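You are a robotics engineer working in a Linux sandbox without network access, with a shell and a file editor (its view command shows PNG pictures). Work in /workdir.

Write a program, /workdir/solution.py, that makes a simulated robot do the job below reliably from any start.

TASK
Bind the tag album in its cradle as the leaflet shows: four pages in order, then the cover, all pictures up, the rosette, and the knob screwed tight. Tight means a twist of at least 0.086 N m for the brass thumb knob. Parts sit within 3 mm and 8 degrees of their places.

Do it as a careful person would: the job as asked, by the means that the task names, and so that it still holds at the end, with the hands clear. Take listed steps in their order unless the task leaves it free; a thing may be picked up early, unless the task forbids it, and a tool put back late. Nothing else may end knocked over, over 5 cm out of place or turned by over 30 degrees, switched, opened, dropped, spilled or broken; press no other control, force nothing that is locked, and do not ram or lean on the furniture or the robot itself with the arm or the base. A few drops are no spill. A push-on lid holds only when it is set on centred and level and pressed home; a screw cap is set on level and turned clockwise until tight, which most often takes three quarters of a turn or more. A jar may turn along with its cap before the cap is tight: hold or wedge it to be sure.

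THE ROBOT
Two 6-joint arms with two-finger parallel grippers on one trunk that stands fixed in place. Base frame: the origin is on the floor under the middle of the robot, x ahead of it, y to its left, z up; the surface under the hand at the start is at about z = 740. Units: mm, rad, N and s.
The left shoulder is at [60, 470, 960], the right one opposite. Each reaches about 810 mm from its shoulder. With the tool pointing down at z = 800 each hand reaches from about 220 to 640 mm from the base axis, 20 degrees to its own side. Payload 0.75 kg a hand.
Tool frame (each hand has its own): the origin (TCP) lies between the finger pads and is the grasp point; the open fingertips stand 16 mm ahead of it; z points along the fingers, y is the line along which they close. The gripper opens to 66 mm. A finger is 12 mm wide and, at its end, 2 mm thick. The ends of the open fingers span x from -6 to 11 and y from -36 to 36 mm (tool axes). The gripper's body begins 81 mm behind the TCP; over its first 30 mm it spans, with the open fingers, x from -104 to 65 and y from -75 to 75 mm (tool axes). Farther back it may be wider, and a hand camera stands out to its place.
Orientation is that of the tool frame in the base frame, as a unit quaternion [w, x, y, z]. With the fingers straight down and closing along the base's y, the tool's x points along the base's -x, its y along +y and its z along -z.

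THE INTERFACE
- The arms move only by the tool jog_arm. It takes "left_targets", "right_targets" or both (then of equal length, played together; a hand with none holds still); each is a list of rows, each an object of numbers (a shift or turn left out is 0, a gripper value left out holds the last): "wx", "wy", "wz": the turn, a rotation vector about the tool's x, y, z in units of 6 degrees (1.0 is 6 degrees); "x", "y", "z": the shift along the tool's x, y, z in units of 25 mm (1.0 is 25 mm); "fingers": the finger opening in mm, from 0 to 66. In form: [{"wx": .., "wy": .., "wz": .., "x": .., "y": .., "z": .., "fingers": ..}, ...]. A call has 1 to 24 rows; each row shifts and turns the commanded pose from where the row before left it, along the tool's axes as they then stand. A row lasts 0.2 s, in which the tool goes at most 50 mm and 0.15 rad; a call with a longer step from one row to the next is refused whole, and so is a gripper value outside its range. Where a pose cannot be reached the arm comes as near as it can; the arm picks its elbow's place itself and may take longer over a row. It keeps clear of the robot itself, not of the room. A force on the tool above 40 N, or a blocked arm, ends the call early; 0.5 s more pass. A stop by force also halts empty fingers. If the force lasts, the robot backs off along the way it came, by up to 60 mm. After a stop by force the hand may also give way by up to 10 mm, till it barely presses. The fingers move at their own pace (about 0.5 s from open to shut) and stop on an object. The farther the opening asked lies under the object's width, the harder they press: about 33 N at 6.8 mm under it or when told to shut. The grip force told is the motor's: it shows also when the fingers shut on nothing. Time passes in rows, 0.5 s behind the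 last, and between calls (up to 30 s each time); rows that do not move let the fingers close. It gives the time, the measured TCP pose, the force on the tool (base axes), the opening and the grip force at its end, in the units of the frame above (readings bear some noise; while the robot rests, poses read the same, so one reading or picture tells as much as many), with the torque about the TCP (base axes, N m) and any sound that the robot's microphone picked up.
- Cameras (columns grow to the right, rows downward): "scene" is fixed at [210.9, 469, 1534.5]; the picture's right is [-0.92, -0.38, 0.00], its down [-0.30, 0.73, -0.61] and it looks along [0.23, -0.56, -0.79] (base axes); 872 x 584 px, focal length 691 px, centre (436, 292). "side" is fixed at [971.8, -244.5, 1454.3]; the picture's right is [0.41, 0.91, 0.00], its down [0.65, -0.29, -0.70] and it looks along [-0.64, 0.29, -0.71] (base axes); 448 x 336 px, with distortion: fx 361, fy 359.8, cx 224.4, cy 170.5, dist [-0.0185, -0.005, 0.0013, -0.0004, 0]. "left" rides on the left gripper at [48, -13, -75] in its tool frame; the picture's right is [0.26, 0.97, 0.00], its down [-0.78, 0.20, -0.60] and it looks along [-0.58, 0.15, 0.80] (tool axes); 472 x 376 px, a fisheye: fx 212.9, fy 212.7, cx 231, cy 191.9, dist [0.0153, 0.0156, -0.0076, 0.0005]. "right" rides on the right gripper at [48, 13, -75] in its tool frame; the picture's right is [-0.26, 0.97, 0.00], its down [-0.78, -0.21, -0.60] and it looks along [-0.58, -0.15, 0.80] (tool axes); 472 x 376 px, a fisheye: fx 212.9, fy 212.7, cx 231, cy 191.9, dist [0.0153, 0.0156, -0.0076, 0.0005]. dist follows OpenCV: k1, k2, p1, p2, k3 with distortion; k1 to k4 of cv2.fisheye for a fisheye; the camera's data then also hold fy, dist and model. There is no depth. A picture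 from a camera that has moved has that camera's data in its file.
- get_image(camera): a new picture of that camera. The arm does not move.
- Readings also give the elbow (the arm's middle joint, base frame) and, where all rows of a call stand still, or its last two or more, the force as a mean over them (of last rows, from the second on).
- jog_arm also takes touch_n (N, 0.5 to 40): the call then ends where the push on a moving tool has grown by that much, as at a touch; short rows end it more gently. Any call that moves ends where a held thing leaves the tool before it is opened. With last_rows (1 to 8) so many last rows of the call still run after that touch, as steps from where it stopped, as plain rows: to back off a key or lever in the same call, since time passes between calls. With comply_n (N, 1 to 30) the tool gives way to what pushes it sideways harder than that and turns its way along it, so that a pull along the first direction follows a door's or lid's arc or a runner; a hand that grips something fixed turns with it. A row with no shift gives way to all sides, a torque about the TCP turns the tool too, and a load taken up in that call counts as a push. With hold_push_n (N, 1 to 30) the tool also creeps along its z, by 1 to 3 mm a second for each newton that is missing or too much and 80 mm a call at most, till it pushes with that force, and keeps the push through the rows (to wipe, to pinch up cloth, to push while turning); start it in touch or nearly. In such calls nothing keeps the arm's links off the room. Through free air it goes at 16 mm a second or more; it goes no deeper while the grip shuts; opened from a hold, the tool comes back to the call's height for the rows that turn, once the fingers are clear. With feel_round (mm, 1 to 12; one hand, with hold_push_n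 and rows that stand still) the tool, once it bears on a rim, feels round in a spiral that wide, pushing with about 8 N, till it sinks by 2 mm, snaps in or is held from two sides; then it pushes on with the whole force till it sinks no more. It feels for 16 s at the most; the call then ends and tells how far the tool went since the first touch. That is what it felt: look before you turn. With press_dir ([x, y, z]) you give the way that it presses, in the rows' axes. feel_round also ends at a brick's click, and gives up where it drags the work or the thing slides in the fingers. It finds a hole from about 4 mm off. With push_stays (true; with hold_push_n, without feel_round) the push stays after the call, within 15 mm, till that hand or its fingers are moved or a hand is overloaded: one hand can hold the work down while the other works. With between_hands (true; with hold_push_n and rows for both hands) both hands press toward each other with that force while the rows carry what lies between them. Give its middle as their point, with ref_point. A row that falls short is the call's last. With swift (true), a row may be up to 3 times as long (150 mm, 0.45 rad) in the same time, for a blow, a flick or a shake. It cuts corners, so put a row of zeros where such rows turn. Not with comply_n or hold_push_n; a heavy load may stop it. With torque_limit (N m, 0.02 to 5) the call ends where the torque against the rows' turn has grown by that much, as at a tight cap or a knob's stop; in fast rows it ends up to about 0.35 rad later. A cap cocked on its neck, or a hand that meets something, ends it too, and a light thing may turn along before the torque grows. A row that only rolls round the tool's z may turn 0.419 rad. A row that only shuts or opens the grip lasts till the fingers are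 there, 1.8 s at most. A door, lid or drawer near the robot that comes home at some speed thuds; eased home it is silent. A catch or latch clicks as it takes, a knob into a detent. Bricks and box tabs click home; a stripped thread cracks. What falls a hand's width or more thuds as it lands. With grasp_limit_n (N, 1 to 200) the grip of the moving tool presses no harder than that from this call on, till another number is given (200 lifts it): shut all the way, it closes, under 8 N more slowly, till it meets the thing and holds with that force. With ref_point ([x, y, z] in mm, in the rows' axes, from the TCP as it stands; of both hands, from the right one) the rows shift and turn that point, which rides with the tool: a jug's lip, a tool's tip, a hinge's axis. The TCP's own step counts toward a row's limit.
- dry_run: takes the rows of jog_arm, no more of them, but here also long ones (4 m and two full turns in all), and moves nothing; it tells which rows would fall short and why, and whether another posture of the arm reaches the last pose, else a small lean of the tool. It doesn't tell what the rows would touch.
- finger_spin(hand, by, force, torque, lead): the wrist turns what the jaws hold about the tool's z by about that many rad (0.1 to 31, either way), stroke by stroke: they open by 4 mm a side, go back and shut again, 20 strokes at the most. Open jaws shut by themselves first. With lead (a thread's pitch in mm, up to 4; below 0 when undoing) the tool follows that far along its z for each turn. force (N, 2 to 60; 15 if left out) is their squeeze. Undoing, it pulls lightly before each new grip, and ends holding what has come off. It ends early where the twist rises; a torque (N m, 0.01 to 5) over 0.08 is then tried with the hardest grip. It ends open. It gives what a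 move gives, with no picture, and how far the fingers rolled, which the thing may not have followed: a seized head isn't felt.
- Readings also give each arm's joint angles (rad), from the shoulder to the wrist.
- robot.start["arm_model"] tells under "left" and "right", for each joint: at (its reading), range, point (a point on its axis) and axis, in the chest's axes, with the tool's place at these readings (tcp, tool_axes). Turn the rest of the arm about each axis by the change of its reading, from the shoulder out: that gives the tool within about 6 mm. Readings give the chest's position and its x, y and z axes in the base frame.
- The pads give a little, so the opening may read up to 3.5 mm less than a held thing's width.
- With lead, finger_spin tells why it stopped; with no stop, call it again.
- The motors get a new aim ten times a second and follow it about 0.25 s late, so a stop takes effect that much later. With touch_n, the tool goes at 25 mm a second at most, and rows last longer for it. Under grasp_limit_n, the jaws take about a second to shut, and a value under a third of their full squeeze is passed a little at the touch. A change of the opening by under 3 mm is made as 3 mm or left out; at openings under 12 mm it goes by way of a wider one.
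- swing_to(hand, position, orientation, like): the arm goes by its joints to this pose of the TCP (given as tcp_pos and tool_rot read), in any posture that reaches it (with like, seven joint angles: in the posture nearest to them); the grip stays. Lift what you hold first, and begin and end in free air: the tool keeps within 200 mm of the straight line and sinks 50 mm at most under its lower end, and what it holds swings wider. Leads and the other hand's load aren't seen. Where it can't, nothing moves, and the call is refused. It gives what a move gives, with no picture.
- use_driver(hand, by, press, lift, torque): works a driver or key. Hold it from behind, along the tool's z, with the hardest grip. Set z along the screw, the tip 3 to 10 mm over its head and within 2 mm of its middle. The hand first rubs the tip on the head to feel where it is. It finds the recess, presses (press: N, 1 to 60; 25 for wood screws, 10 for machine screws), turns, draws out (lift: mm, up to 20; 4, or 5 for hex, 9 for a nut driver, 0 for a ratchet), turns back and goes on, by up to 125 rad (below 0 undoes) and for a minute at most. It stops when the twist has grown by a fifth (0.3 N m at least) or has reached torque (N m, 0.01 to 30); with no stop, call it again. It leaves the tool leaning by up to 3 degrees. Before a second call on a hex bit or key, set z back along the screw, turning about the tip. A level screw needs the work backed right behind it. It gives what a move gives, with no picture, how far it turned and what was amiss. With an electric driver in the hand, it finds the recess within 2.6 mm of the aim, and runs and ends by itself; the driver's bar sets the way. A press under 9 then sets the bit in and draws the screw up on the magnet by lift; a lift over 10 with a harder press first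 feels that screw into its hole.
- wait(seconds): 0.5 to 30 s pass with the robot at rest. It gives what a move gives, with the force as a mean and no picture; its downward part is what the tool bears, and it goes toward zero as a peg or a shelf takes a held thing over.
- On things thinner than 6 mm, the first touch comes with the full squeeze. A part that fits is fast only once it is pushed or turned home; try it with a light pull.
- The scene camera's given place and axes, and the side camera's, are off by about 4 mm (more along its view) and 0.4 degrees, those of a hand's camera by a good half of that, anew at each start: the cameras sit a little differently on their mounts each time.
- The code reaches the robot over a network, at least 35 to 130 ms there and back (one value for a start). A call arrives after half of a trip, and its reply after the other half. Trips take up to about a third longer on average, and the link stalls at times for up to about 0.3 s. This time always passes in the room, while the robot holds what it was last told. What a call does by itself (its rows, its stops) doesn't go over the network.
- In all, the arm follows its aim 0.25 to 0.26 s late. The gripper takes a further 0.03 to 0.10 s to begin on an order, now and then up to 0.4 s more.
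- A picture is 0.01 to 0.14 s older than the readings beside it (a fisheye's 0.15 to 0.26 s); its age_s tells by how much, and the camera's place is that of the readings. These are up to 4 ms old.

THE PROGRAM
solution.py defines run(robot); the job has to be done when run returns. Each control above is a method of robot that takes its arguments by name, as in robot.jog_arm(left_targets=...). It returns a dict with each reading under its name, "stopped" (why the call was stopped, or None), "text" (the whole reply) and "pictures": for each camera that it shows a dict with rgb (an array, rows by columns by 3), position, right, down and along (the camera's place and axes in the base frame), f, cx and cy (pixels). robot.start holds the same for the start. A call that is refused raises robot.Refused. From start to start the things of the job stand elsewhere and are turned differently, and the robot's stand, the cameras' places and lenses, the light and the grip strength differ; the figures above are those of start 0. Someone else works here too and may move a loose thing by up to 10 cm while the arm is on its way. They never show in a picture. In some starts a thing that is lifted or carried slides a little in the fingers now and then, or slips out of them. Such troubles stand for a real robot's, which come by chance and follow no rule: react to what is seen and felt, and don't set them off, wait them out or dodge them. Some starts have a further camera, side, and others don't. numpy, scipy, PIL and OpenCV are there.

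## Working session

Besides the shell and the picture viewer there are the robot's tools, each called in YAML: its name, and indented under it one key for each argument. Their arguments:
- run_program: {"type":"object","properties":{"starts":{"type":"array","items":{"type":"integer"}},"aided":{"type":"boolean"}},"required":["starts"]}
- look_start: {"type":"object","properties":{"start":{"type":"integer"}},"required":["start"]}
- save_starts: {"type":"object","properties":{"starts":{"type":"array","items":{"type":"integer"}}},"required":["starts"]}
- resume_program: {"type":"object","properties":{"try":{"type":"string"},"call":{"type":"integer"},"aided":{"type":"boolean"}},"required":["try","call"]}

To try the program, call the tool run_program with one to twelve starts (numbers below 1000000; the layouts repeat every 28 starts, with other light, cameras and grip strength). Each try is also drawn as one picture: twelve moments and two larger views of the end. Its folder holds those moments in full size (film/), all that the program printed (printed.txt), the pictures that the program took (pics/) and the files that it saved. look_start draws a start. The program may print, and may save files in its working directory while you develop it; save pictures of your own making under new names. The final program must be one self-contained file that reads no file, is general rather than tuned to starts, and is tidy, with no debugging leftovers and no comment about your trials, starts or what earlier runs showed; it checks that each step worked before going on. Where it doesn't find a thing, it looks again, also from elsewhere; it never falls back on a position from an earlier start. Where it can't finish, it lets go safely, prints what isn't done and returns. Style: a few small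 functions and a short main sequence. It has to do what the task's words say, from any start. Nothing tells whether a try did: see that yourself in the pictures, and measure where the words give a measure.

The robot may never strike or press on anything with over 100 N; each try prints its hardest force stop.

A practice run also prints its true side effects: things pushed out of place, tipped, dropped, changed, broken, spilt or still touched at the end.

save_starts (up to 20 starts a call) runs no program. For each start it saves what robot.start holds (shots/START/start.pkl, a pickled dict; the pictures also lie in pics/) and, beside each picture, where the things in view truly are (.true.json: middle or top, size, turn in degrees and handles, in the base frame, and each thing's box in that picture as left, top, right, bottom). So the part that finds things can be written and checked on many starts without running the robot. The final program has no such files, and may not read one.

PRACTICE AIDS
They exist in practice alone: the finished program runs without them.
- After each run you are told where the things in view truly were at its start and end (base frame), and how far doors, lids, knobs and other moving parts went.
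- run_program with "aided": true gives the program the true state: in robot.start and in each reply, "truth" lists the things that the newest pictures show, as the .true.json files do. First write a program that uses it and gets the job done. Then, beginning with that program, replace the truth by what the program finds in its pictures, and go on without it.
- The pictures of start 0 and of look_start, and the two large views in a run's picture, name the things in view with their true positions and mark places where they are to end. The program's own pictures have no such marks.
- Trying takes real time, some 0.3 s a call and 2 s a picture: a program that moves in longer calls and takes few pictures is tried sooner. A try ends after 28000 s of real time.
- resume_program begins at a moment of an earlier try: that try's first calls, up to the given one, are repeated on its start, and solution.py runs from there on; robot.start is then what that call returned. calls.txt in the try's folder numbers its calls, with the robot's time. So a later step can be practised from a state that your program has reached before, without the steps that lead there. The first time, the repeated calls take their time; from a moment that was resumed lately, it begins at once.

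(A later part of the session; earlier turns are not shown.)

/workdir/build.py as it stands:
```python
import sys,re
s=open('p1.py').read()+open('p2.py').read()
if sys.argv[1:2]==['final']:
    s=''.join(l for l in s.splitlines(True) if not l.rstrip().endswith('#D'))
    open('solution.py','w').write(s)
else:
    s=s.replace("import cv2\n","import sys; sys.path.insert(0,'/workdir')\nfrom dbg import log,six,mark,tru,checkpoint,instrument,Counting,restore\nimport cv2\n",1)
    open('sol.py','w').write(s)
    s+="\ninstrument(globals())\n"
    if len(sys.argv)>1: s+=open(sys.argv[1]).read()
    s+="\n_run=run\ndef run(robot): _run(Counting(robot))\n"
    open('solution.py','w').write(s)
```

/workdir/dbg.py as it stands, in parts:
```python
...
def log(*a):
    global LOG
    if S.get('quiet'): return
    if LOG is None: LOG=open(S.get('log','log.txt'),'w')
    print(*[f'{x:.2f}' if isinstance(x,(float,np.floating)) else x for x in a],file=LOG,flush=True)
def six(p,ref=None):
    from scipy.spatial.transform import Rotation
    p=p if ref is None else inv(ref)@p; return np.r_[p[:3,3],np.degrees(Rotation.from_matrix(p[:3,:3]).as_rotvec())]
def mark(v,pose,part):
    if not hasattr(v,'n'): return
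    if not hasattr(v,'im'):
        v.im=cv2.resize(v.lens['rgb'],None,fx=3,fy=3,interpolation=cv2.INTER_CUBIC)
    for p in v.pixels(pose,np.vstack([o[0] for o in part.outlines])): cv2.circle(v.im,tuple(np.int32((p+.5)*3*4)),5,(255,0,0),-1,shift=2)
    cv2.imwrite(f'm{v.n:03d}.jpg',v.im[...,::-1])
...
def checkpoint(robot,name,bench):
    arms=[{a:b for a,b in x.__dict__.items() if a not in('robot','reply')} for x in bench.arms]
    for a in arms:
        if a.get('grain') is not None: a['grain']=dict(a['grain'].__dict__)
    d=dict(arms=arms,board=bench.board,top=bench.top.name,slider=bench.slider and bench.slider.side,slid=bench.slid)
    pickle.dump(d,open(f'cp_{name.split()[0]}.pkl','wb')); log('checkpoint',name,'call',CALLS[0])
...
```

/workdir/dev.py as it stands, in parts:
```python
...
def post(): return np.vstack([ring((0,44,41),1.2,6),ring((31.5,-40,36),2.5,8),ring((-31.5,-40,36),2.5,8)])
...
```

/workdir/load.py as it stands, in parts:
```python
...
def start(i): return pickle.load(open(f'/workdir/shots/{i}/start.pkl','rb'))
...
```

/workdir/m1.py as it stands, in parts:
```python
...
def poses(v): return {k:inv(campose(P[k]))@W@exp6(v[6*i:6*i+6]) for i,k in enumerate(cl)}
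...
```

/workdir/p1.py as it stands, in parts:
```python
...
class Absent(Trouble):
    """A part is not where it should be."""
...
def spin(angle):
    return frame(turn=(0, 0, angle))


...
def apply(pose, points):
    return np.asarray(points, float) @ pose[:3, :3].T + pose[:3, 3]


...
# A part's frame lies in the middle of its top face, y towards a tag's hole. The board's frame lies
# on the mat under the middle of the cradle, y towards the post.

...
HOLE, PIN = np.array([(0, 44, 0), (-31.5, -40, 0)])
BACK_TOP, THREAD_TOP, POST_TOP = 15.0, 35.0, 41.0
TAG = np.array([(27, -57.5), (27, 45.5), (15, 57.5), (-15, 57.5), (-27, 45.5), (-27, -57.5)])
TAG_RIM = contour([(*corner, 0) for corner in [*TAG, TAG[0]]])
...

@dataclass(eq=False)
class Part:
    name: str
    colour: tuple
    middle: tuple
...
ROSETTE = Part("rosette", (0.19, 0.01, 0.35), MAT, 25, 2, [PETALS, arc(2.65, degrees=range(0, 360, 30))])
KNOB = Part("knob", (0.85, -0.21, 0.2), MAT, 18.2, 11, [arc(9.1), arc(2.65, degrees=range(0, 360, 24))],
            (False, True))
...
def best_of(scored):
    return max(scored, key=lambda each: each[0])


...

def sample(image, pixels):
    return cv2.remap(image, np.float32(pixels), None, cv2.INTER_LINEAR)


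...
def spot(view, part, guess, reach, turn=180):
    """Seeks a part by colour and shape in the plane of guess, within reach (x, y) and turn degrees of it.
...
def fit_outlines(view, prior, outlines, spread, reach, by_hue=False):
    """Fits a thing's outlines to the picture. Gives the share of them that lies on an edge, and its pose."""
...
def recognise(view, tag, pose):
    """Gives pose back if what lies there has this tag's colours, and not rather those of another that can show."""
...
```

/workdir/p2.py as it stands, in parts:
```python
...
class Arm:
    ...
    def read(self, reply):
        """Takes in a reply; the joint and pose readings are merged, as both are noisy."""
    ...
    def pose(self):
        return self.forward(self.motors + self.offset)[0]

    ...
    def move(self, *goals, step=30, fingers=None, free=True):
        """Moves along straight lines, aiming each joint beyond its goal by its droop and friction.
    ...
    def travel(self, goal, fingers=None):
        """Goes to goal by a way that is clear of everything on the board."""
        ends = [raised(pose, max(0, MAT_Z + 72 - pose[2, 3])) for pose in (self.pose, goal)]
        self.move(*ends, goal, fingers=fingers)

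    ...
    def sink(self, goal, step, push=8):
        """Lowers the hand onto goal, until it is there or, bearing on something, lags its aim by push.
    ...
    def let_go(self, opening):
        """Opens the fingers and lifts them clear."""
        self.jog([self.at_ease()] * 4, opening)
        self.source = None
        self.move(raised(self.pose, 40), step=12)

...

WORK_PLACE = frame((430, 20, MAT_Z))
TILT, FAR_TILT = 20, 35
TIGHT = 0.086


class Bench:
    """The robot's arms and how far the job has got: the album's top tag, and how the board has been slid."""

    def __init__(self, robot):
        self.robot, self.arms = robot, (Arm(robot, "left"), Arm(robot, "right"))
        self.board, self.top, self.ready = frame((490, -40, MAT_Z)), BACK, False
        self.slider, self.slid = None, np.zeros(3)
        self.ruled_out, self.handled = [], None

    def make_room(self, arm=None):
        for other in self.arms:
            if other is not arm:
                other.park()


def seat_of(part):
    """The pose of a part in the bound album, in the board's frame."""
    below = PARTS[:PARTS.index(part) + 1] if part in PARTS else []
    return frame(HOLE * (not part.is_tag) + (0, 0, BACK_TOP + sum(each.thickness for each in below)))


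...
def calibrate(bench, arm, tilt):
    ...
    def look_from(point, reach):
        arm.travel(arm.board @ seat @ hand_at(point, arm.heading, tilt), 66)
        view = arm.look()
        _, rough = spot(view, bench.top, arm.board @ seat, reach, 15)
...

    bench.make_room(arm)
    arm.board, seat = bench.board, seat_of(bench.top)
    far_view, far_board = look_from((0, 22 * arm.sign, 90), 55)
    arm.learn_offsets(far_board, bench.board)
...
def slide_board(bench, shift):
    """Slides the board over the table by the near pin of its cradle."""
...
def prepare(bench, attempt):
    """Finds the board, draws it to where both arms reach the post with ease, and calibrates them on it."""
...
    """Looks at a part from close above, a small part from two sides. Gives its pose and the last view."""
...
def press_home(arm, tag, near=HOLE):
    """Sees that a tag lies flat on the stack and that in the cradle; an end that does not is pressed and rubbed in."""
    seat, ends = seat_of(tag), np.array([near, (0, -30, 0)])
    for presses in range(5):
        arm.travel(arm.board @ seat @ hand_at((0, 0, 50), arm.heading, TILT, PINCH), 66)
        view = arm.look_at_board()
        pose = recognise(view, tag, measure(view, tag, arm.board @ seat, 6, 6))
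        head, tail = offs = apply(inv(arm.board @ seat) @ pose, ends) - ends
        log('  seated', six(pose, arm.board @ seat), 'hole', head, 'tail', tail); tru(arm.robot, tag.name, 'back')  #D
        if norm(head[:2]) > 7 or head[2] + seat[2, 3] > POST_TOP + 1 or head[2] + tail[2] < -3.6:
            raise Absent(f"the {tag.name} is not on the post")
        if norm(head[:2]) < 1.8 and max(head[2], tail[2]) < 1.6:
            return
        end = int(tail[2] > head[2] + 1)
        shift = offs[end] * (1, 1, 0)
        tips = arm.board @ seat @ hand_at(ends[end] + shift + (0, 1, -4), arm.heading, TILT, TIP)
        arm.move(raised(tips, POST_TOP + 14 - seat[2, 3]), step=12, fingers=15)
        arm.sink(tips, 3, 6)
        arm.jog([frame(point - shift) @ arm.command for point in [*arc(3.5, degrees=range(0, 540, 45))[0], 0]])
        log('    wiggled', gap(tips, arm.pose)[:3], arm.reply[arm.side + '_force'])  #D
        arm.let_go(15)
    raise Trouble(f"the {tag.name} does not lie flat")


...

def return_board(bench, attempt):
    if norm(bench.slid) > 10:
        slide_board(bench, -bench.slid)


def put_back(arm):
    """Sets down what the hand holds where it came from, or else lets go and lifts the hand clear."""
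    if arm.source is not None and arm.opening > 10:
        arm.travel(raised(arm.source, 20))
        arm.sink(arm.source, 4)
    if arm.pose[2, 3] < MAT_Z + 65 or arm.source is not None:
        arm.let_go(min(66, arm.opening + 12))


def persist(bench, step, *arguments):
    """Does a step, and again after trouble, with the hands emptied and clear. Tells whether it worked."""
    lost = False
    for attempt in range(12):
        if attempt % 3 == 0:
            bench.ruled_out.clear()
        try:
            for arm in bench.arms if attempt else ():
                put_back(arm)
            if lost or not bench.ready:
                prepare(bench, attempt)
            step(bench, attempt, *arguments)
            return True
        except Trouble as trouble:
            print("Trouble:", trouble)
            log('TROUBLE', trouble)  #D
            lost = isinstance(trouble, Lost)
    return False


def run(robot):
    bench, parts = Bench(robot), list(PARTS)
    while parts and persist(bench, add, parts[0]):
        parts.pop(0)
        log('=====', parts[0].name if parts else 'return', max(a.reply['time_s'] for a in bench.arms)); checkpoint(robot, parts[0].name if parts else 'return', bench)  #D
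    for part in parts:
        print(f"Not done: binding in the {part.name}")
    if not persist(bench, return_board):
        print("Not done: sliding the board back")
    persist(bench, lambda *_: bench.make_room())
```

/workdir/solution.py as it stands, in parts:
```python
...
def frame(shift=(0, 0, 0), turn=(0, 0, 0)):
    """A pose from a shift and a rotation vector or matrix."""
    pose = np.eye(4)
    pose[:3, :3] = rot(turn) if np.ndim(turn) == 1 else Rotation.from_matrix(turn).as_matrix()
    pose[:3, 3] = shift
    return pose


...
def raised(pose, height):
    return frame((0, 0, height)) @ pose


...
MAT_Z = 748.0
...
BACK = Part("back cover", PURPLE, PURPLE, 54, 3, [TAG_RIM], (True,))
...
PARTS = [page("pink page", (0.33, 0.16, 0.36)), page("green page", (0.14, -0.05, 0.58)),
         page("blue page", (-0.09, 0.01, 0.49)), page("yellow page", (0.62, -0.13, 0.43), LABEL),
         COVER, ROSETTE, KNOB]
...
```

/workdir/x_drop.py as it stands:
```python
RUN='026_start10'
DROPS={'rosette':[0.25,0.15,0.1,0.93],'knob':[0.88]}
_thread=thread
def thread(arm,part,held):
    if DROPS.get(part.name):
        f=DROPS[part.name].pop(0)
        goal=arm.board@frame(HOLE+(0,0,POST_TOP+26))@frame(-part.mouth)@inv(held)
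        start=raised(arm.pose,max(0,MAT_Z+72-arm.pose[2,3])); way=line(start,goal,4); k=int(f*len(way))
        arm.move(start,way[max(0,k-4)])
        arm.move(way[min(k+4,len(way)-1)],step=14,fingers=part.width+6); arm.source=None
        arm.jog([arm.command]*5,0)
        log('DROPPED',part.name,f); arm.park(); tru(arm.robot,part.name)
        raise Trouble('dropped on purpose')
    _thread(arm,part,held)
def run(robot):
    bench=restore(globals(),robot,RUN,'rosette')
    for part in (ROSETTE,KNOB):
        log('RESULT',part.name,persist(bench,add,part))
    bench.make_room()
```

```bash
cd /workdir && grep -v "^    move\|^    grain\|survey\|        T ('e washer.*back\|stroke 0.13 0.04 False\|crowding\|sink" runs/029_start10/log.txt | sed -e 's/  */ /g' -e 's/\[ /[/g' -e 's/ \]/]/g' -e 's/\.0\b//g' | grep -v "measure.*best 1.00" | cut -c1-170 | head -90
```

```text
 find front cover 0.29 [3.2 11.9 27.8 -0. -0. -14.4]
 find front cover 0.76 [1.2 -0.3 27.8 0. -0. 0.8]
 measure front cover v2 first 0.78 best 0.92 [0.6 1.6 -0.8 -2.1 0.4 -0.2]
 measure front cover v3 first 0.78 best 0.88 [1. -0.2 1. 1.5 -0.3 -0.3]
 levelled [-0.8 -1.3 1.2 2.1 -0.4 -0.4]
left offsets [6.4 6. -4.6 -0.5 -13.1 -5.8] board [0.2 0.6 0. 0. 0. 0.]
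 measure front cover v4 first 0.91 best 0.91 [0.4 1.3 -0.4 -0.3 0.6 -0.3]
 measure front cover v5 first 0.96 best 0.96 [-0.1 0.9 -0.2 0.7 -0.4 0.]
 levelled [0.2 -0.7 -0.3 0.2 -0.8 0.]
right offsets [-15.6 -0.3 -3.3 60.1 -15.1 22.8] board [2.6 3.4 0. -0. -0. 0.1]
 find knob 0.68 [-105. 2. 12. -0. 0. -0.]
 crossing [-112.9 -14.4 10.5]
 grip 18.00 17.30 [-1.6 0.6 -2.5] depth -2.33
DROPPED knob 0.90
 T ('thumb kno', [395, 68, 753], 15, 180)
TROUBLE dropped on purpose
 measure knob v10 first 0.40 best 0.42 [2. -0.4 0. -0. 0. 0.]
 measure knob v11 first 0.36 best 0.36 [-0.9 -0.1 0. -0. 0. -0.]
 find knob 0.62 [-45. 34. 12. -0. 0. -0.]
 crossing [-48.3 32.9 10.7]
 measure knob v15 first 0.84 best 0.89 [0. -0.1 0. 0. -0. 0.]
 grip 18.00 16.20 [-0.2 0.1 -0.8] depth -3.36
 measure knob v16 first 0.74 best 0.77 [0.6 -0. 0. 0.1 0. -0.]
 measure knob v17 first 0.87 best 0.87 [-0.4 0.2 0. 0. 0.1 0.]
 mouth [-0. 1.7 67.] [0.1 0.3 0.3]
 measure knob v18 first 0.73 best 0.73 [-0.4 -0.6 -0. 0. 0. 0.]
 mouth [-1.8 0.5 44.6] [0.8 0.3 0.2]
 centred 2 [-0.3 0.3 3.3]
 measure knob v19 first 0.87 best 0.87 [0.3 0.5 0. 0. 0. 0.]
 mouth [-0.9 0.8 33.7] [1.1 0. 0.2]
 measure knob v20 first 0.80 best 0.80 [0.6 0.3 0. 0. 0. -0.]
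 measure knob v21 first 0.67 best 0.67 [-0.7 -0.2 0. -0. -0. 0.]
 crossing [-0.7 44. 39.4]
 on post [-0.7 -0. -1.4]
 T ('thumb kno', [443, 80, 783], 14, 180)
 arrived [-0.6 0.7 -2.1]
 arrived [1.3 -0.8 -0.9]
 centred 5 [-0.1 -0.2 0.8]
 stroke 0.13 0.04 True turn 1.36 [0.5 -0.9 1.] [1.9 -1.2 34.2] 17.20 29.10
 centred 5 [0. -0.6 -1.5]
 stroke 0.03 0.17 False turn 0.69 [-0.2 0.9 -1.1] [2.4 0.5 31.7] 17.50 28.50
 stroke 0.03 0.17 False turn 0.69 [-0.4 0.5 -1.6] [1.7 0.1 31.4] 17.80 29.10
 stroke 0.03 0.17 False turn 0.69 [-0.4 0.6 -1.9] [1.6 0.4 31.1] 18.00 28.70
 stroke 0.03 0.11 False turn 0.69 [-0.3 0.5 -1.8] [1.8 0. 31.] 18.00 29.20
TROUBLE the knob does not withstand the twist
 measure knob v24 first 0.93 best 0.93 [0.6 -2. -0. -0. -0. 0.]
 measure knob v25 first 0.71 best 0.75 [-1.5 -0.8 0. 0. -0. -0.]
 crossing [0.2 42.7 36.3]
 on post [0.2 -1.3 -4.5]
 T ('thumb kno', [444, 78, 783], -32, 180)
 arrived [-1.9 1.1 -4.6]
 centred 4 [-0.1 0.1 -4.7]
 arrived [-1.7 1.5 -1.6]
 centred 1 [-0. 0.2 -1.2]
 stroke 0.13 0.04 True turn 2.14 [1. -0.4 -1.8] [1.4 -2. 31.3] 17.50 28.80
 centred 0 [0.1 -0.1 -2.4]
 stroke 0.03 0.17 False turn 0.69 [0.5 0.8 -2.1] [2.6 0.1 30.7] 17.50 28.70
 arrived [-0.6 0.8 1.6]
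 stroke 0.03 0.17 False turn 0.69 [0.4 -0.2 1.5] [2.4 -0.6 34.4] 17.50 28.80
 centred 5 [0.3 -0.5 2.8]
 stroke 0.03 0.17 False turn 0.69 [1.1 -0.8 2.5] [3.6 -0.8 35.6] 17.20 29.20
 stroke 0.03 0.11 False turn 0.69 [0.6 -0.1 2.5] [3.4 -0.4 35.5] 17.20 29.00
TROUBLE the knob does not withstand the twist
 measure knob v29 first 0.78 best 0.80 [2.3 -2.4 0. -0. -0. -0.]
 measure knob v30 first 0.71 best 0.73 [-0.6 0. 0. -0. -0. -0.]
 crossing [1.3 42.4 40.8]
 on post [1.3 -1.6 -0.]
 T ('thumb kno', [445, 78, 783], 92, 180)
 arrived [-0.1 -0.4 0.6]
 centred 5 [0.2 0.3 1.4]
 stroke 0.13 0.04 True turn 2.53 [0.4 0.1 1.6] [1.8 -1.8 34.5] 17.50 28.60
 stroke 0.03 0.17 False turn 0.69 [0.2 -0.2 1.1] [2.5 -0.8 34.3] 17.20 29.30
 stroke 0.03 0.17 False turn 0.69 [0.2 -0.1 1.1] [2.5 0.3 34.2] 17.20 29.60
 stroke 0.03 0.17 False turn 0.69 [-0.5 0.5 0.1] [2.6 0.1 33.5] 17.20 28.40
 stroke 0.03 0.11 False turn 0.69 [0.5 0.2 0.6] [2.7 0.5 33.6] 17.50 29.10
TROUBLE the knob does not withstand the twist
 measure knob v32 first 0.69 best 0.69 [0.7 -0.4 0. -0. -0. -0.]
 measure knob v33 first 0.98 best 0.98 [-0.4 -0.2 0. -0. 0. 0.]
 crossing [0.3 43.6 41.3]
 on post [0.3 -0.4 0.5]
 T ('thumb kno', [444, 79, 783], -19, 180)
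 arrived [0.4 -1. -0.8]
 stroke 0.13 0.04 True turn 0.74 [-0.2 -0.9 -2.8] [1. -0.8 30.7] 17.80 29.30
 stroke 0.03 0.17 False turn 0.69 [-0.6 0. -1.8] [1.7 -0.3 31.] 17.20 29.20
 arrived [-0.4 1.9 -2.3]
 centred 2 [0.2 0.4 -2.3]
 stroke 0.03 0.17 False turn 0.69 [0.1 0.1 -2.] [2.8 -0.1 31.1] 17.20 28.60
 arrived [-0.1 0.6 0.9]
 stroke 0.03 0.17 False turn 0.69 [-0.1 -0.2 0.7] [2.4 -0.2 34.] 17.50 28.80
 centred 5 [-1. 0.4 -0.3]
```

```bash
cd /workdir && ls runs/026_*/pics/000_side.png | wc -l; python3 - <<'E'
def rep(s,a,b):
    assert s.count(a)==1,(s.count(a),a); return s.replace(a,b)
s=open('p2.py').read()
a=s.index('def put_back(')
s=s[:a]+'''def put_back(arm):
    """Sets down what the hand holds where it came from, lets go and lifts the hand clear."""
    with suppress(Trouble):
        if arm.source is not None and arm.opening > 10:
            arm.travel(raised(arm.source, 20))
            arm.sink(arm.source, 4)
    with suppress(Trouble):
        if arm.source is not None or arm.pose[2, 3] < MAT_Z + 65:
            arm.let_go(min(66, arm.opening + 12))


def persist(bench, step, *arguments):
    """Does a step, and again after trouble, with the hands emptied and clear. Tells whether it worked."""
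    lost = False
    for attempt in range(ATTEMPTS):
        if attempt % 3 == 0:
            bench.ruled_out.clear()
        try:
            if lost or not bench.ready:
                prepare(bench, attempt)
            step(bench, attempt, *arguments)
            return True
        except Trouble as trouble:
            print("Trouble:", trouble)
            log('TROUBLE', trouble)  #D
            lost = isinstance(trouble, Lost)
            for arm in bench.arms:
                put_back(arm)
    return False


def run(robot):
    bench, parts = Bench(robot), list(PARTS)
    while parts and persist(bench, add, parts[0]):
        parts.pop(0)
        log('=====', parts[0].name if parts else 'return', max(a.reply['time_s'] for a in bench.arms)); checkpoint(robot, parts[0].name if parts else 'return', bench)  #D
    for part in parts:
        print(f"Not done: binding in the {part.name}")
    if norm(bench.slid) > 10 and not persist(bench, return_board):
        print("Not done: sliding the board back")
    with suppress(Trouble):
        bench.make_room()
'''
s=rep(s,'''def return_board(bench, attempt):
    if norm(bench.slid) > 10:
        slide_board(bench, -bench.slid)
''','''def return_board(bench, _attempt):
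    slide_board(bench, -bench.slid)
''')
s=rep(s,'''WORK_PLACE = frame((430, 20, MAT_Z))
TILT, FAR_TILT = 20, 35
TIGHT = 0.086
''','''SEARCH_CENTRE = frame((490, -40, MAT_Z))  # the middle of the table's area in which the board is sought
WORK_PLACE = frame((430, 20, MAT_Z))  # where both hands reach the post with ease
TILT, FAR_TILT = 20, 35  # degrees; the hand leans so that its camera looks down, and more to reach far
TIGHT = 0.086  # N m
ATTEMPTS = 12
''')
s=rep(s,"frame((490, -40, MAT_Z)), BACK, False","SEARCH_CENTRE, BACK, False")
open('p2.py','w').write(s)
E
python3 build.py final; wc solution.py; awk 'length>120{print FILENAME": "FNR": "length}' solution.py; python3 -m pyflakes solution.py 2>&1 | head; python3 -m pycodestyle --max-line-length=120 solution.py 2>&1 | head; sed -n '/^def measure/,/^def recognise/p' solution.py
```

```text
12
 1021  6114 46958 solution.py
solution.py: 337: 121
solution.py: 890: 121
python3.13: No module named pyflakes
python3.13: No module named pycodestyle
def measure(view, part, guess, reach=15, turn=18, least=None):
    """The exact pose of a part that is expected at guess. A small part is taken to lie in the guessed plane.

    At least that share of its outlines has to show.
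    """
    def fit(prior, tilt, width):
        spread = (10, tilt) if part.is_tag else (5, 5, 2, 0.01, 0.01, 0.001 if part is KNOB else 0.2)
        return best_of(fit_outlines(view, prior, part.outlines, spread, width, way) for way in part.by_hue)

    def improve(best, roughs):
        for rough in roughs if best[0] < 0.9 else ():
            best = best_of([best, fit(fit(rough, 0.01, 8)[1], 0.1, 4)])
            if best[0] > 0.95:
                break
        return best

    best = fit(guess, 0.1, 6)
    if part.is_tag:
        leans = [frame(k * move[:3], k * move[3:]) for move in np.diag([0, 0, 13, 0.25, 0.3, 0])[2:5] for k in (1, -1)]
        shifts = [frame((0, y, 0), (0, 0, flip)) for y in (0, -12, 12, -24, 24) for flip in [0, np.pi][:1 + (turn > 90)]]
    else:
        leans = [frame((0, 0, z)) for z in (-10, 12, 24) if abs(z) <= reach]
        shifts = [spin(angle) for angle in ((0, -0.26, 0.26) if part is ROSETTE else [0])]
        best = improve(best, [guess @ shift for shift in shifts])
    spotted = (spot(view, part, guess @ lean, reach, turn)[1] for lean in [frame(), *leans])
    best = improve(best, (rough @ shift for rough in spotted for shift in shifts))
    for _ in range(2 * part.is_tag):
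        best = improve(best, [best[1] @ change for change in shifts + leans])
    eye, place = view.eye(guess), apply(inv(guess), best[1][:3, 3])
    if not part.is_tag and abs(place[2]) < 8:
        best[1][:3, 3] = apply(guess, eye + (place - eye) * eye[2] / (eye[2] - place[2]))
    if best[0] < (least or (0.55 if part.is_tag else 0.35)):
        raise Absent(f"the {part.name} is not where it was expected")
    return best[1]


def recognise(view, tag, pose):
```

```bash
cd /workdir && ls shots/*/pics/000_side.png | wc -l; python3 - <<'E'
def rep(s,a,b):
    assert s.count(a)==1,(s.count(a),a); return s.replace(a,b)
s=open('p1.py').read()
a=s.index('def measure('); b=s.index('def recognise(')
s=s[:a]+'''def fit_part(view, part, prior, tilt=0.1, reach=6):
    spread = (10, tilt) if part.is_tag else (5, 5, 2, 0.01, 0.01, 0.001 if part is KNOB else 0.2)
    return best_of(fit_outlines(view, prior, part.outlines, spread, reach, way) for way in part.by_hue)


def refit(view, part, best, roughs):
    """Improves on a poor fit by starting anew from other rough poses."""
    for rough in roughs if best[0] < 0.9 else ():
        _, pose = fit_part(view, part, rough, 0.01, 8)
        best = best_of([best, fit_part(view, part, pose, 0.1, 4)])
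        if best[0] > 0.95:
            break
    return best


def fit_tag(view, tag, guess, reach, turn):
    """Fits a tag, which may also lie higher, lower or aslant."""
    moves = np.diag([0, 0, 13, 0.25, 0.3, 0])[2:5]
    leans = [frame(side * move[:3], side * move[3:]) for move in moves for side in (1, -1)]
    flips = (0, np.pi) if turn > 90 else (0,)
    shifts = [frame((0, y, 0), (0, 0, flip)) for y in (0, -12, 12, -24, 24) for flip in flips]
    spotted = (spot(view, tag, guess @ lean, reach, turn)[1] for lean in [frame(), *leans])
    best = refit(view, tag, fit_part(view, tag, guess), (rough @ shift for rough in spotted for shift in shifts))
    for _ in range(2):
        best = refit(view, tag, best, [best[1] @ change for change in shifts + leans])
    return best


def fit_disc(view, disc, guess, reach):
    """Fits the rosette or the knob. It is taken to lie in the guessed plane, unless its size clearly says otherwise."""
    turns = [spin(angle) for angle in ((0, -0.26, 0.26) if disc is ROSETTE else (0,))]
    best = refit(view, disc, fit_part(view, disc, guess), [guess @ turn for turn in turns])
    spotted = (spot(view, disc, guess @ frame((0, 0, z)), reach)[1] for z in (0, -10, 12, 24) if abs(z) <= reach)
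    share, pose = refit(view, disc, best, (rough @ turn for rough in spotted for turn in turns))
    eye, place = view.eye(guess), apply(inv(guess), pose[:3, 3])
    if abs(place[2]) < 8:
        pose[:3, 3] = apply(guess, eye + (place - eye) * eye[2] / (eye[2] - place[2]))
    return share, pose


def measure(view, part, guess, reach=15, turn=18, least=None):
    """The exact pose of a part that is expected near guess. At least that share of its outlines has to show."""
    share, pose = fit_tag(view, part, guess, reach, turn) if part.is_tag else fit_disc(view, part, guess, reach)
    log(f'    measure {part.name} v{getattr(view, "n", 0)} first 0 best {share:.2f}', six(pose, guess)); mark(view, pose, part)  #D
    if share < (least or (0.55 if part.is_tag else 0.35)):
        raise Absent(f"the {part.name} is not where it was expected")
    return pose


'''+s[b:]
s=rep(s,'''@dataclass(eq=False)
class Part:
''','''@dataclass(eq=False)
class Part:
    """A tag or a disc: its colours, its size, its outlines, and the ways to seek their edges (see find_edges)."""
''')
s=rep(s,'''def sample(image, pixels):''','''def sample(image, pixels):''')
open('p1.py','w').write(s)
s=open('p2.py').read()
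s=rep(s,'''        return view, measure(view, replace(bench.top, outlines=[TAG_RIM]), rough, least=0.65) @ inv(seat)

    bench.make_room(arm)
    arm.board, seat = bench.board, seat_of(bench.top)
''','''        return view, measure(view, rim, rough, least=0.65) @ inv(seat)

    bench.make_room(arm)
    arm.board, seat, rim = bench.board, seat_of(bench.top), replace(bench.top, outlines=[TAG_RIM])
''')
s=rep(s,'''    """Sees that a tag lies flat on the stack and that in the cradle; an end that does not is pressed and rubbed in."""
    seat, ends = seat_of(tag), np.array([near, (0, -30, 0)])
    for presses in range(5):''','''    """Sees that a tag lies flat on the stack in the cradle; an end that does not is pressed and rubbed in."""
    seat, ends = seat_of(tag), np.array([near, (0, -30, 0)])
    for _ in range(5):''')
s=rep(s,'''    """The robot's arms and how far the job has got: the album's top tag, and how the board has been slid."""
''','''    """The robot's arms and how far the job has got.

    That is: the board's rough pose and how far it has been slid, the album's top tag, the part last lifted,
    and places where the part being sought has proved not to be.
    """
''')
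s=rep(s,'''    def make_room(self, arm=None):
''','''    def make_room(self, arm=None):
        """Parks the hands, but for this arm's."""
''')
open('p2.py','w').write(s)
E
python3 build.py; python3 t31.py | head -6 | cut -c1-120; python3 build.py final; awk 'length>120{print FILENAME": "FNR": "length}' solution.py; sed -n '/^# -* the steps/,$p' solution.py
```

```text
20
rosette free 62 [0.4  0.41 0.41 0.43 0.43 0.44 0.44 0.44 0.44 0.44 0.47 0.47 0.5  0.99] [1. 1. 1. 1. 1. 1. 1. 1.]
rosette post 56 [0.32 0.35 0.35 0.35 0.38 0.38 0.4  0.41 0.43 0.47 0.92 0.93 0.94 0.94] [0.96 0.96 0.96 0.97 0.97 0.99 1
rosette falsepost 29 [0.37 0.37 0.37 0.4  0.4  0.4  0.4  0.41 0.43 0.43 0.43 0.43 0.43 0.43] [0.47 0.47 0.47 0.47 0.49 0
knob free 48 [0.44 0.53 0.84 0.87 0.89 0.93 0.98 0.98 0.98 1.   1.   1.   1.   1.  ] [1. 1. 1. 1. 1. 1. 1. 1.]
knob post 88 [0.4  0.4  0.51 0.58 0.6  0.6  0.6  0.62 0.62 0.64 0.64 0.67 0.67 0.67] [0.91 0.91 0.91 0.91 0.91 0.91 0.96
knob falsepost 85 [0.29 0.31 0.31 0.31 0.33 0.33 0.33 0.33 0.33 0.33 0.33 0.33 0.33 0.33] [0.44 0.44 0.44 0.44 0.44 0.44
solution.py: 908: 121
# ---------------------------------------------------------------- the steps

SEARCH_CENTRE = frame((490, -40, MAT_Z))  # the middle of the table's area in which the board is sought
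WORK_PLACE = frame((430, 20, MAT_Z))  # where both hands reach the post with ease
TILT, FAR_TILT = 20, 35  # degrees; the hand leans so that its camera looks down, and more to reach far
TIGHT = 0.086  # N m
ATTEMPTS = 12


class Bench:
    """The robot's arms and how far the job has got.

    That is: the board's rough pose and how far it has been slid, the album's top tag, the part last lifted,
    and places where the part being sought has proved not to be.
    """

    def __init__(self, robot):
        self.robot, self.arms = robot, (Arm(robot, "left"), Arm(robot, "right"))
        self.board, self.top, self.ready = SEARCH_CENTRE, BACK, False
        self.slider, self.slid = None, np.zeros(3)
        self.ruled_out, self.handled = [], None

    def make_room(self, arm=None):
        """Parks the hands, but for this arm's."""
        for other in self.arms:
            if other is not arm:
                other.park()


def seat_of(part):
    """The pose of a part in the bound album, in the board's frame."""
    below = PARTS[:PARTS.index(part) + 1] if part in PARTS else []
    return frame(HOLE * (not part.is_tag) + (0, 0, BACK_TOP + sum(each.thickness for each in below)))


def survey(bench, first):
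    """Views of the whole board, one by one: from the fixed cameras, and from the hands' above it."""
    sources = [(camera, None) for camera in ("scene", "side") if camera in bench.robot.start["pictures"]]
    sources += [(arm, y) for y in (40, 170) for arm in bench.arms]
    first %= len(sources)
    for source, y in sources[first:] + sources[:first]:
        bench.make_room(source)
        if y is None:
            yield View(bench.robot.get_image(camera=source)["pictures"][source])
        else:
            above = min(bench.board[0, 3], 470) - 50, bench.board[1, 3] / 2 + y * source.sign, MAT_Z + 190
            source.travel(hand_at(above, source.heading, 30), 66)
            yield source.look()


def find(bench, part, guess, reach, turn, attempt):
    """The rough pose of a part near guess. The album's top tag lies level, so its rim is fitted as well."""
    found = []
    for view in survey(bench, attempt):
        view.hide(apply(pose, arc(part.width)[0]) for pose in bench.ruled_out)
        score, pose = spot(view, part, guess, reach, turn)
        if part is bench.top:
            share, pose = fit_outlines(view, pose, [TAG_RIM], (8, 8, 0.1, 0.001, 0.001, 0.2), 6, True)
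            score = (score + share) / 2
        found.append((score, pose))
        if score > 0.6:
            break
    score, pose = best_of(found)
    if score < 0.4:
        raise Trouble(f"the {part.name} is nowhere to be seen")
    return pose


def calibrate(bench, arm, tilt):
    """Teaches an arm its joints' offsets and the mat's grain from two looks at the album's top tag."""
    def look_from(point, reach):
        arm.travel(arm.board @ seat @ hand_at(point, arm.heading, tilt), 66)
        view = arm.look()
        _, rough = spot(view, bench.top, arm.board @ seat, reach, 15)
        return view, measure(view, rim, rough, least=0.65) @ inv(seat)

    bench.make_room(arm)
    arm.board, seat, rim = bench.board, seat_of(bench.top), replace(bench.top, outlines=[TAG_RIM])
    far_view, far_board = look_from((0, 22 * arm.sign, 90), 55)
    arm.learn_offsets(far_board, bench.board)
    view, seen = look_from((0, 0, 50), 20)
    seen = level_board(view, seen, far_view, far_board, seat[2, 3])
    arm.learn_offsets(seen, bench.board)
    arm.grain = Grain(view, seen)


def slide_board(bench, shift):
    """Slides the board over the table by the near pin of its cradle."""
    def hold(height=0):
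        pin = PIN + (0, 0, max(22, seat_of(bench.top)[2, 3] + 0.5) + height)
        return hand_at(apply(arm.board, pin), arm.heading, FAR_TILT, TIP)

    arm = bench.slider
    bench.make_room(arm)
    arm.travel(hold(45), 26)
    arm.look_at_board()
    arm.move(hold(20), step=12)
    arm.look_at_board()
    arm.sink(hold(), 4)
    arm.shut(200)
    goal = frame(shift) @ hold()
    for count in range(16):
        before, pin = arm.pose, hold()
        way = gap(pin, goal)[:3] * (1, 1, 0)
        if norm(way) < 8 + count:
            return arm.let_go(26)
        if not 3 < arm.opening < 11:
            raise Trouble("the fingers do not hold the cradle's pin")
        ahead = way / norm(way) * min(norm(way) + 14, 40)
        arm.move(frame(ahead - (0, 0, 2)) @ pin, step=5, free=False)
        arm.board = frame(gap(before, arm.pose)[:3] * (1, 1, 0)) @ arm.board
        arm.look_at_board()
        bench.slid += gap(pin, hold())[:3] * (1, 1, 0)
    raise Trouble("the board does not slide")


def prepare(bench, attempt):
    """Finds the board, draws it to where both arms reach the post with ease, and calibrates them on it."""
    def find_board(guess):
        below = frame((0, 0, -seat_of(bench.top)[2, 3]))
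        bench.board = find(bench, bench.top, guess @ inv(below), (120, 160), 18, attempt // 3) @ below

    before = bench.board
    find_board(before)
    bench.ready &= norm(gap(before, bench.board)[:2]) < 10
    if bench.ready:
        return
    if norm(gap(bench.board, WORK_PLACE)[:2]) > (40 if bench.slider else 25):
        bench.slider = bench.slider or bench.arms[int(bench.board[1, 3] < 10)]
        calibrate(bench, bench.slider, FAR_TILT)
        slide_board(bench, gap(bench.slider.board, WORK_PLACE)[:3])
        find_board(WORK_PLACE)
    for arm in bench.arms:
        calibrate(bench, arm, TILT)
    bench.ready = True


def examine(arm, part, rough, attempt, reach=40, least=0.7):
    """Looks at a part from close above, a small part from two sides. Gives its pose and the last view."""
    def look_from(shift):
        aside = 25 * np.array([np.sin(2.4 * attempt), np.sin(1.7 * attempt), 0])
        goals = [hand_at(rough[:3, 3] + shift + aside, arm.heading, tilt) for tilt in (TILT, FAR_TILT)]
        arm.travel(goals[0] if arm.reaches(goals[0]) else goals[1], 66)

    if part.is_tag:
        look_from((0, 0, 70))
        view = arm.look()
        pose = recognise(view, part, measure(view, part, rough, reach, 180, least))
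    else:
        place, sightings = frame(apply(inv(arm.board), rough[:3, 3])), []
        for shift, width in ((20, 0, 75), reach), ((-15, 0, 50), min(reach, 12)):
            look_from(shift)
            view = arm.look_at_board()
            rough = measure(view, part, arm.board @ place, width, least=least)
            place = inv(arm.board) @ rough
            sightings.append((view.eye(arm.board), place[:3, 3]))
        pose = arm.board @ frame(crossing(sightings), rotvec(place[:3, :3]) * (0, 0, 1))
    if not -6 < pose[2, 3] - MAT_Z < 60:
        raise Absent(f"the {part.name} is not where it was expected")
    return pose, view


def grasps(arm, part, pose, view):
    """Poses of the hand on a part, in the part's frame; first those with bare mat under both fingers."""
    def cost(option):
        tilt, turn = option
        fingers = [pose @ spin(np.radians(turn)) @ frame((side * (part.width / 2 + 11), 0, 0)) for side in (-1, 1)]
        bare = [likeness(view.tones(finger, (-6, 7, -8, 9), 1, 1)[0] * (1, 1, 0.3), MAT).mean() for finger in fingers]
        return max(2 - sum(bare), 0.3) + abs(turn) / 900 + abs(tilt - best_tilt) / 100

    best_tilt = 0 if part is ROSETTE and abs(pose[2, 3] - MAT_Z - 12) > 5 else TILT
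    turns = [0] if part.is_tag else range(-135, 1, 45) if part is ROSETTE else range(-120, 31, 30)
    options = sorted(((tilt, turn * arm.sign) for tilt in (TILT, 2, FAR_TILT) for turn in turns), key=cost)
    return [hand_at((0, 0, -min(part.thickness / 2, 2.5)), arm.heading + turn, tilt, PINCH) for tilt, turn in options]


def pick(arm, part, pose, grasp):
    """Takes a part and lifts it. Gives its pose in the hand."""
    arm.travel(raised(pose @ grasp, 35), min(66, part.width + 16))
    arm.move(raised(pose @ grasp, 16), step=10)
    if part.is_tag:
        pose = measure(arm.look(), part, pose)
    else:
        on_board, view = inv(arm.board) @ pose, arm.look_at_board()
        pose = measure(view, part, arm.board @ on_board, 8)
    floor = min(0, apply(inv(arm.board), pose[:3, 3])[2] - part.thickness)
    depth = floor - apply(inv(arm.board) @ pose @ grasp, TIP)[2]
    goal = raised(pose @ grasp, max(0, depth - 2.5))
    if not arm.sink(goal, 3.5, 11):
        arm.jog([arm.at_ease()])
    arm.shut(18)
    if abs(arm.opening - part.width) > 4:
        raise Trouble(f"the fingers missed the {part.name}")
    held, arm.source = inv(arm.pose) @ pose, arm.pose
    arm.move(raised(arm.pose, 45), step=15)
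    return inv(arm.pose) @ measure(arm.look(), part, arm.pose @ held)


def thread(arm, part, held):
    """Lowers a held part over the post and lets it go a little above its seat."""
    def goal(height):
        mouth = frame(HOLE + (x, y, height), (-0.035 * part.is_tag, 0, 0))
        return arm.board @ mouth @ frame(-part.mouth) @ inv(held)

    def check():
        nonlocal held
        pose = measure(arm.look_at_board(), part, arm.pose @ held, 8)
        held = inv(arm.pose) @ pose
        return apply(inv(arm.board) @ pose, part.mouth) - HOLE

    for x, y in (0, 0), (0, 0), (0, 1), (1, 0), (0, -1), (-1, 0):
        arm.travel(goal(POST_TOP + 26))
        check()
        arm.move(goal(POST_TOP + 16), step=6)
        arm.sink(goal(POST_TOP + 4.5), 2.5)
        check()
        arm.centre(goal(POST_TOP))
        arm.sink(goal(THREAD_TOP), 2, 7)
        mouth = check()
        if mouth[2] < POST_TOP - 3 and norm(mouth[:2]) < 2.5:
            break
    else:
        raise Trouble(f"the {part.name} does not go over the post")
    if part.is_tag:
        x, y = (mouth[:2] + (x, y)) / 2
        arm.sink(goal(max(seat_of(part)[2, 3] + 2.5, 24)), 2, 5)
    arm.let_go(part.width + 10)


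def press_home(arm, tag, near=HOLE):
    """Sees that a tag lies flat on the stack in the cradle; an end that does not is pressed and rubbed in."""
    seat, ends = seat_of(tag), np.array([near, (0, -30, 0)])
    for _ in range(5):
        arm.travel(arm.board @ seat @ hand_at((0, 0, 50), arm.heading, TILT, PINCH), 66)
        view = arm.look_at_board()
        pose = recognise(view, tag, measure(view, tag, arm.board @ seat, 6, 6))
        head, tail = offs = apply(inv(arm.board @ seat) @ pose, ends) - ends
        if norm(head[:2]) > 7 or head[2] + seat[2, 3] > POST_TOP + 1 or head[2] + tail[2] < -3.6:
            raise Absent(f"the {tag.name} is not on the post")
        if norm(head[:2]) < 1.8 and max(head[2], tail[2]) < 1.6:
            return
        end = int(tail[2] > head[2] + 1)
        shift = offs[end] * (1, 1, 0)
        tips = arm.board @ seat @ hand_at(ends[end] + shift + (0, 1, -4), arm.heading, TILT, TIP)
        arm.move(raised(tips, POST_TOP + 14 - seat[2, 3]), step=12, fingers=15)
        arm.sink(tips, 3, 6)
        arm.jog([frame(point - shift) @ arm.command for point in [*arc(3.5, degrees=range(0, 540, 45))[0], 0]])
        arm.let_go(15)
    raise Trouble(f"the {tag.name} does not lie flat")


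def check_on_post(arm, part, attempt, height):
    """Checks that a small part sits on the post, within height of its seat."""
    pose, _ = examine(arm, part, arm.board @ raised(seat_of(part), height / 3), attempt, 6, 0.4 if part is KNOB else 0.7)
    off = apply(inv(arm.board @ seat_of(part)), pose[:3, 3])
    if norm(off[:2]) > 2.5 or not -5 < off[2] < height:
        raise Absent(f"the {part.name} is not down on the post")


def fetch(bench, part, attempt):
    """Finds a part and takes it with an arm that reaches both it and the post. Gives the arm and its hold."""
    reach = (135, 335) if attempt < 6 else (230, 400)
    rough = find(bench, part, bench.board @ frame((-30, 0, 12)), reach, 180, attempt)
    places = rough[:2, 3], (bench.board @ seat_of(part))[:2, 3]
    for arm in sorted(bench.arms, key=lambda arm: max(norm(place - arm.points[0, :2]) for place in places)):
        bench.make_room(arm)
        bench.ruled_out.append(rough)
        pose, view = examine(arm, part, rough, attempt)
        bench.ruled_out.pop()
        if part is KNOB and norm(gap(arm.board @ seat_of(part), pose)[:3]) < 7:
            raise Trouble("the knob is on its thread already")
        for grasp in grasps(arm, part, pose, view):
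            take, give = pose @ grasp, arm.board @ seat_of(part) @ grasp
            if arm.reaches(raised(take, 45), take, raised(give, 45), give):
                return arm, pick(arm, part, pose, grasp)
    raise Trouble(f"no hand reaches the {part.name}")


def stroke(arm, speed, torque):
    """Grips the knob afresh and turns it by speed (rad a row) under a light push. Tells if the torque was met."""
    def grip(height=0):
        return arm.board @ hand_at(HOLE + (0, 0, 33.5 + height), 240, 0, (1.5, 0, 16))

    off = gap(grip(), arm.pose)
    if norm(off[:2]) > 4 or abs(off[2]) > 2.5:
        arm.travel(grip(28), 28)
        arm.look_at_board()
        arm.move(grip(15), step=8)
        arm.sink(grip(), 3)
        arm.jog([arm.at_ease()])
    if norm(gap(grip(), arm.pose)[:2]) > 1.2:
        arm.centre(grip())
    start = arm.command
    arm.shut(200)
    if abs(arm.opening - KNOB.width) > 3:
        raise Absent("the fingers find no knob on the post")
    arm.jog([raised(start, -7)])
    met = arm.jog([raised(start, -7) @ spin(speed * row) for row in range(1, 24)], torque_limit=torque)
    turned = start @ spin(rotvec((inv(start) @ arm.command)[:3, :3])[2])
    arm.jog([turned] * 4, 28)
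    arm.jog(line(turned, start, 48, 0.14))
    return met


def tighten(arm):
    """Turns the knob down until it bears, then on in slow strokes, and tries that it withstands the twist."""
    if not any(stroke(arm, 0.13, 0.04) for _ in range(20)):
        raise Trouble("the knob turns without bearing")
    for _ in range(3):
        stroke(arm, 0.03, 2 * TIGHT)
    if not stroke(arm, 0.03, 1.3 * TIGHT):
        raise Trouble("the knob does not withstand the twist")
    arm.let_go(28)


def settle(bench, part, attempt):
    """Checks that a part is on the post, and brings it home."""
    arm = bench.arms[0]
    bench.make_room(arm)
    if part.is_tag:
        press_home(arm, part)
        bench.top = part
        return
    check_on_post(arm, part, attempt, 8.5)
    if part is KNOB:
        tighten(arm)
        check_on_post(arm, part, attempt, 3)
        press_home(arm, COVER, (0, 14, 0))


def add(bench, attempt, part):
    """Binds a part into the album. An earlier attempt may have got it onto the post already."""
    if part is bench.handled:
        with suppress(Absent):
            return settle(bench, part, attempt)
    arm, held = fetch(bench, part, attempt)
    bench.handled = part
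    thread(arm, part, held)
    settle(bench, part, attempt)


def return_board(bench, _attempt):
    slide_board(bench, -bench.slid)


def put_back(arm):
    """Sets down what the hand holds where it came from, lets go and lifts the hand clear."""
    with suppress(Trouble):
        if arm.source is not None and arm.opening > 10:
            arm.travel(raised(arm.source, 20))
            arm.sink(arm.source, 4)
    with suppress(Trouble):
        if arm.source is not None or arm.pose[2, 3] < MAT_Z + 65:
            arm.let_go(min(66, arm.opening + 12))


def persist(bench, step, *arguments):
    """Does a step, and again after trouble, with the hands emptied and clear. Tells whether it worked."""
    lost = False
    for attempt in range(ATTEMPTS):
        if attempt % 3 == 0:
            bench.ruled_out.clear()
        try:
            if lost or not bench.ready:
                prepare(bench, attempt)
            step(bench, attempt, *arguments)
            return True
        except Trouble as trouble:
            print("Trouble:", trouble)
            lost = isinstance(trouble, Lost)
            for arm in bench.arms:
                put_back(arm)
    return False


def run(robot):
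    bench, parts = Bench(robot), list(PARTS)
    while parts and persist(bench, add, parts[0]):
        parts.pop(0)
    for part in parts:
        print(f"Not done: binding in the {part.name}")
    if norm(bench.slid) > 10 and not persist(bench, return_board):
        print("Not done: sliding the board back")
    with suppress(Trouble):
        bench.make_room()
```

```bash
cd /workdir && python3 - <<'E'
def rep(s,a,b):
    assert s.count(a)==1,(s.count(a),a); return s.replace(a,b)
s=open('p2.py').read()
s=rep(s,"""    pose, _ = examine(arm, part, arm.board @ raised(seat_of(part), height / 3), attempt, 6, 0.4 if part is KNOB else 0.7)
""","""    guess = arm.board @ raised(seat_of(part), height / 3)
    pose, _ = examine(arm, part, guess, attempt, 6, 0.4 if part is KNOB else 0.7)
""")
s=rep(s,"for pose in bench.ruled_out)","for pose in bench.ruled_out if part is not bench.top)")
s=rep(s,"""        raise Absent("the fingers find no knob on the post")""","""        arm.let_go(28)
        raise Absent("the fingers find no knob on the post")""")
s=rep(s,"""    best_tilt = 0 if part is ROSETTE and abs(pose[2, 3] - MAT_Z - 12) > 5 else TILT
""","""    lies_flat = part is ROSETTE and abs(pose[2, 3] - MAT_Z - RISER_TOP) > 5
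    best_tilt = 0 if lies_flat else TILT
""")
s=rep(s,"frame((-30, 0, 12))","frame((-30, 0, RISER_TOP))")
open('p2.py','w').write(s)
s=open('p1.py').read()
s=rep(s,"BACK_TOP, THREAD_TOP, POST_TOP = 15.0, 35.0, 41.0","RISER_TOP, BACK_TOP, THREAD_TOP, POST_TOP = 12.0, 15.0, 35.0, 41.0")
s=rep(s,"""# on the mat under the middle of the cradle, y towards the post.""","""# on the mat under the middle of the cradle, y towards the post. Loose parts wait on risers around it.""")
open('p1.py','w').write(s)
E
cat > x_noside.py <<'E'
_run0=run
def run(robot):
    robot.start['pictures'].pop('side',None)
    _run0(robot)
E
python3 build.py x_noside.py
```

```text
(no output)
```

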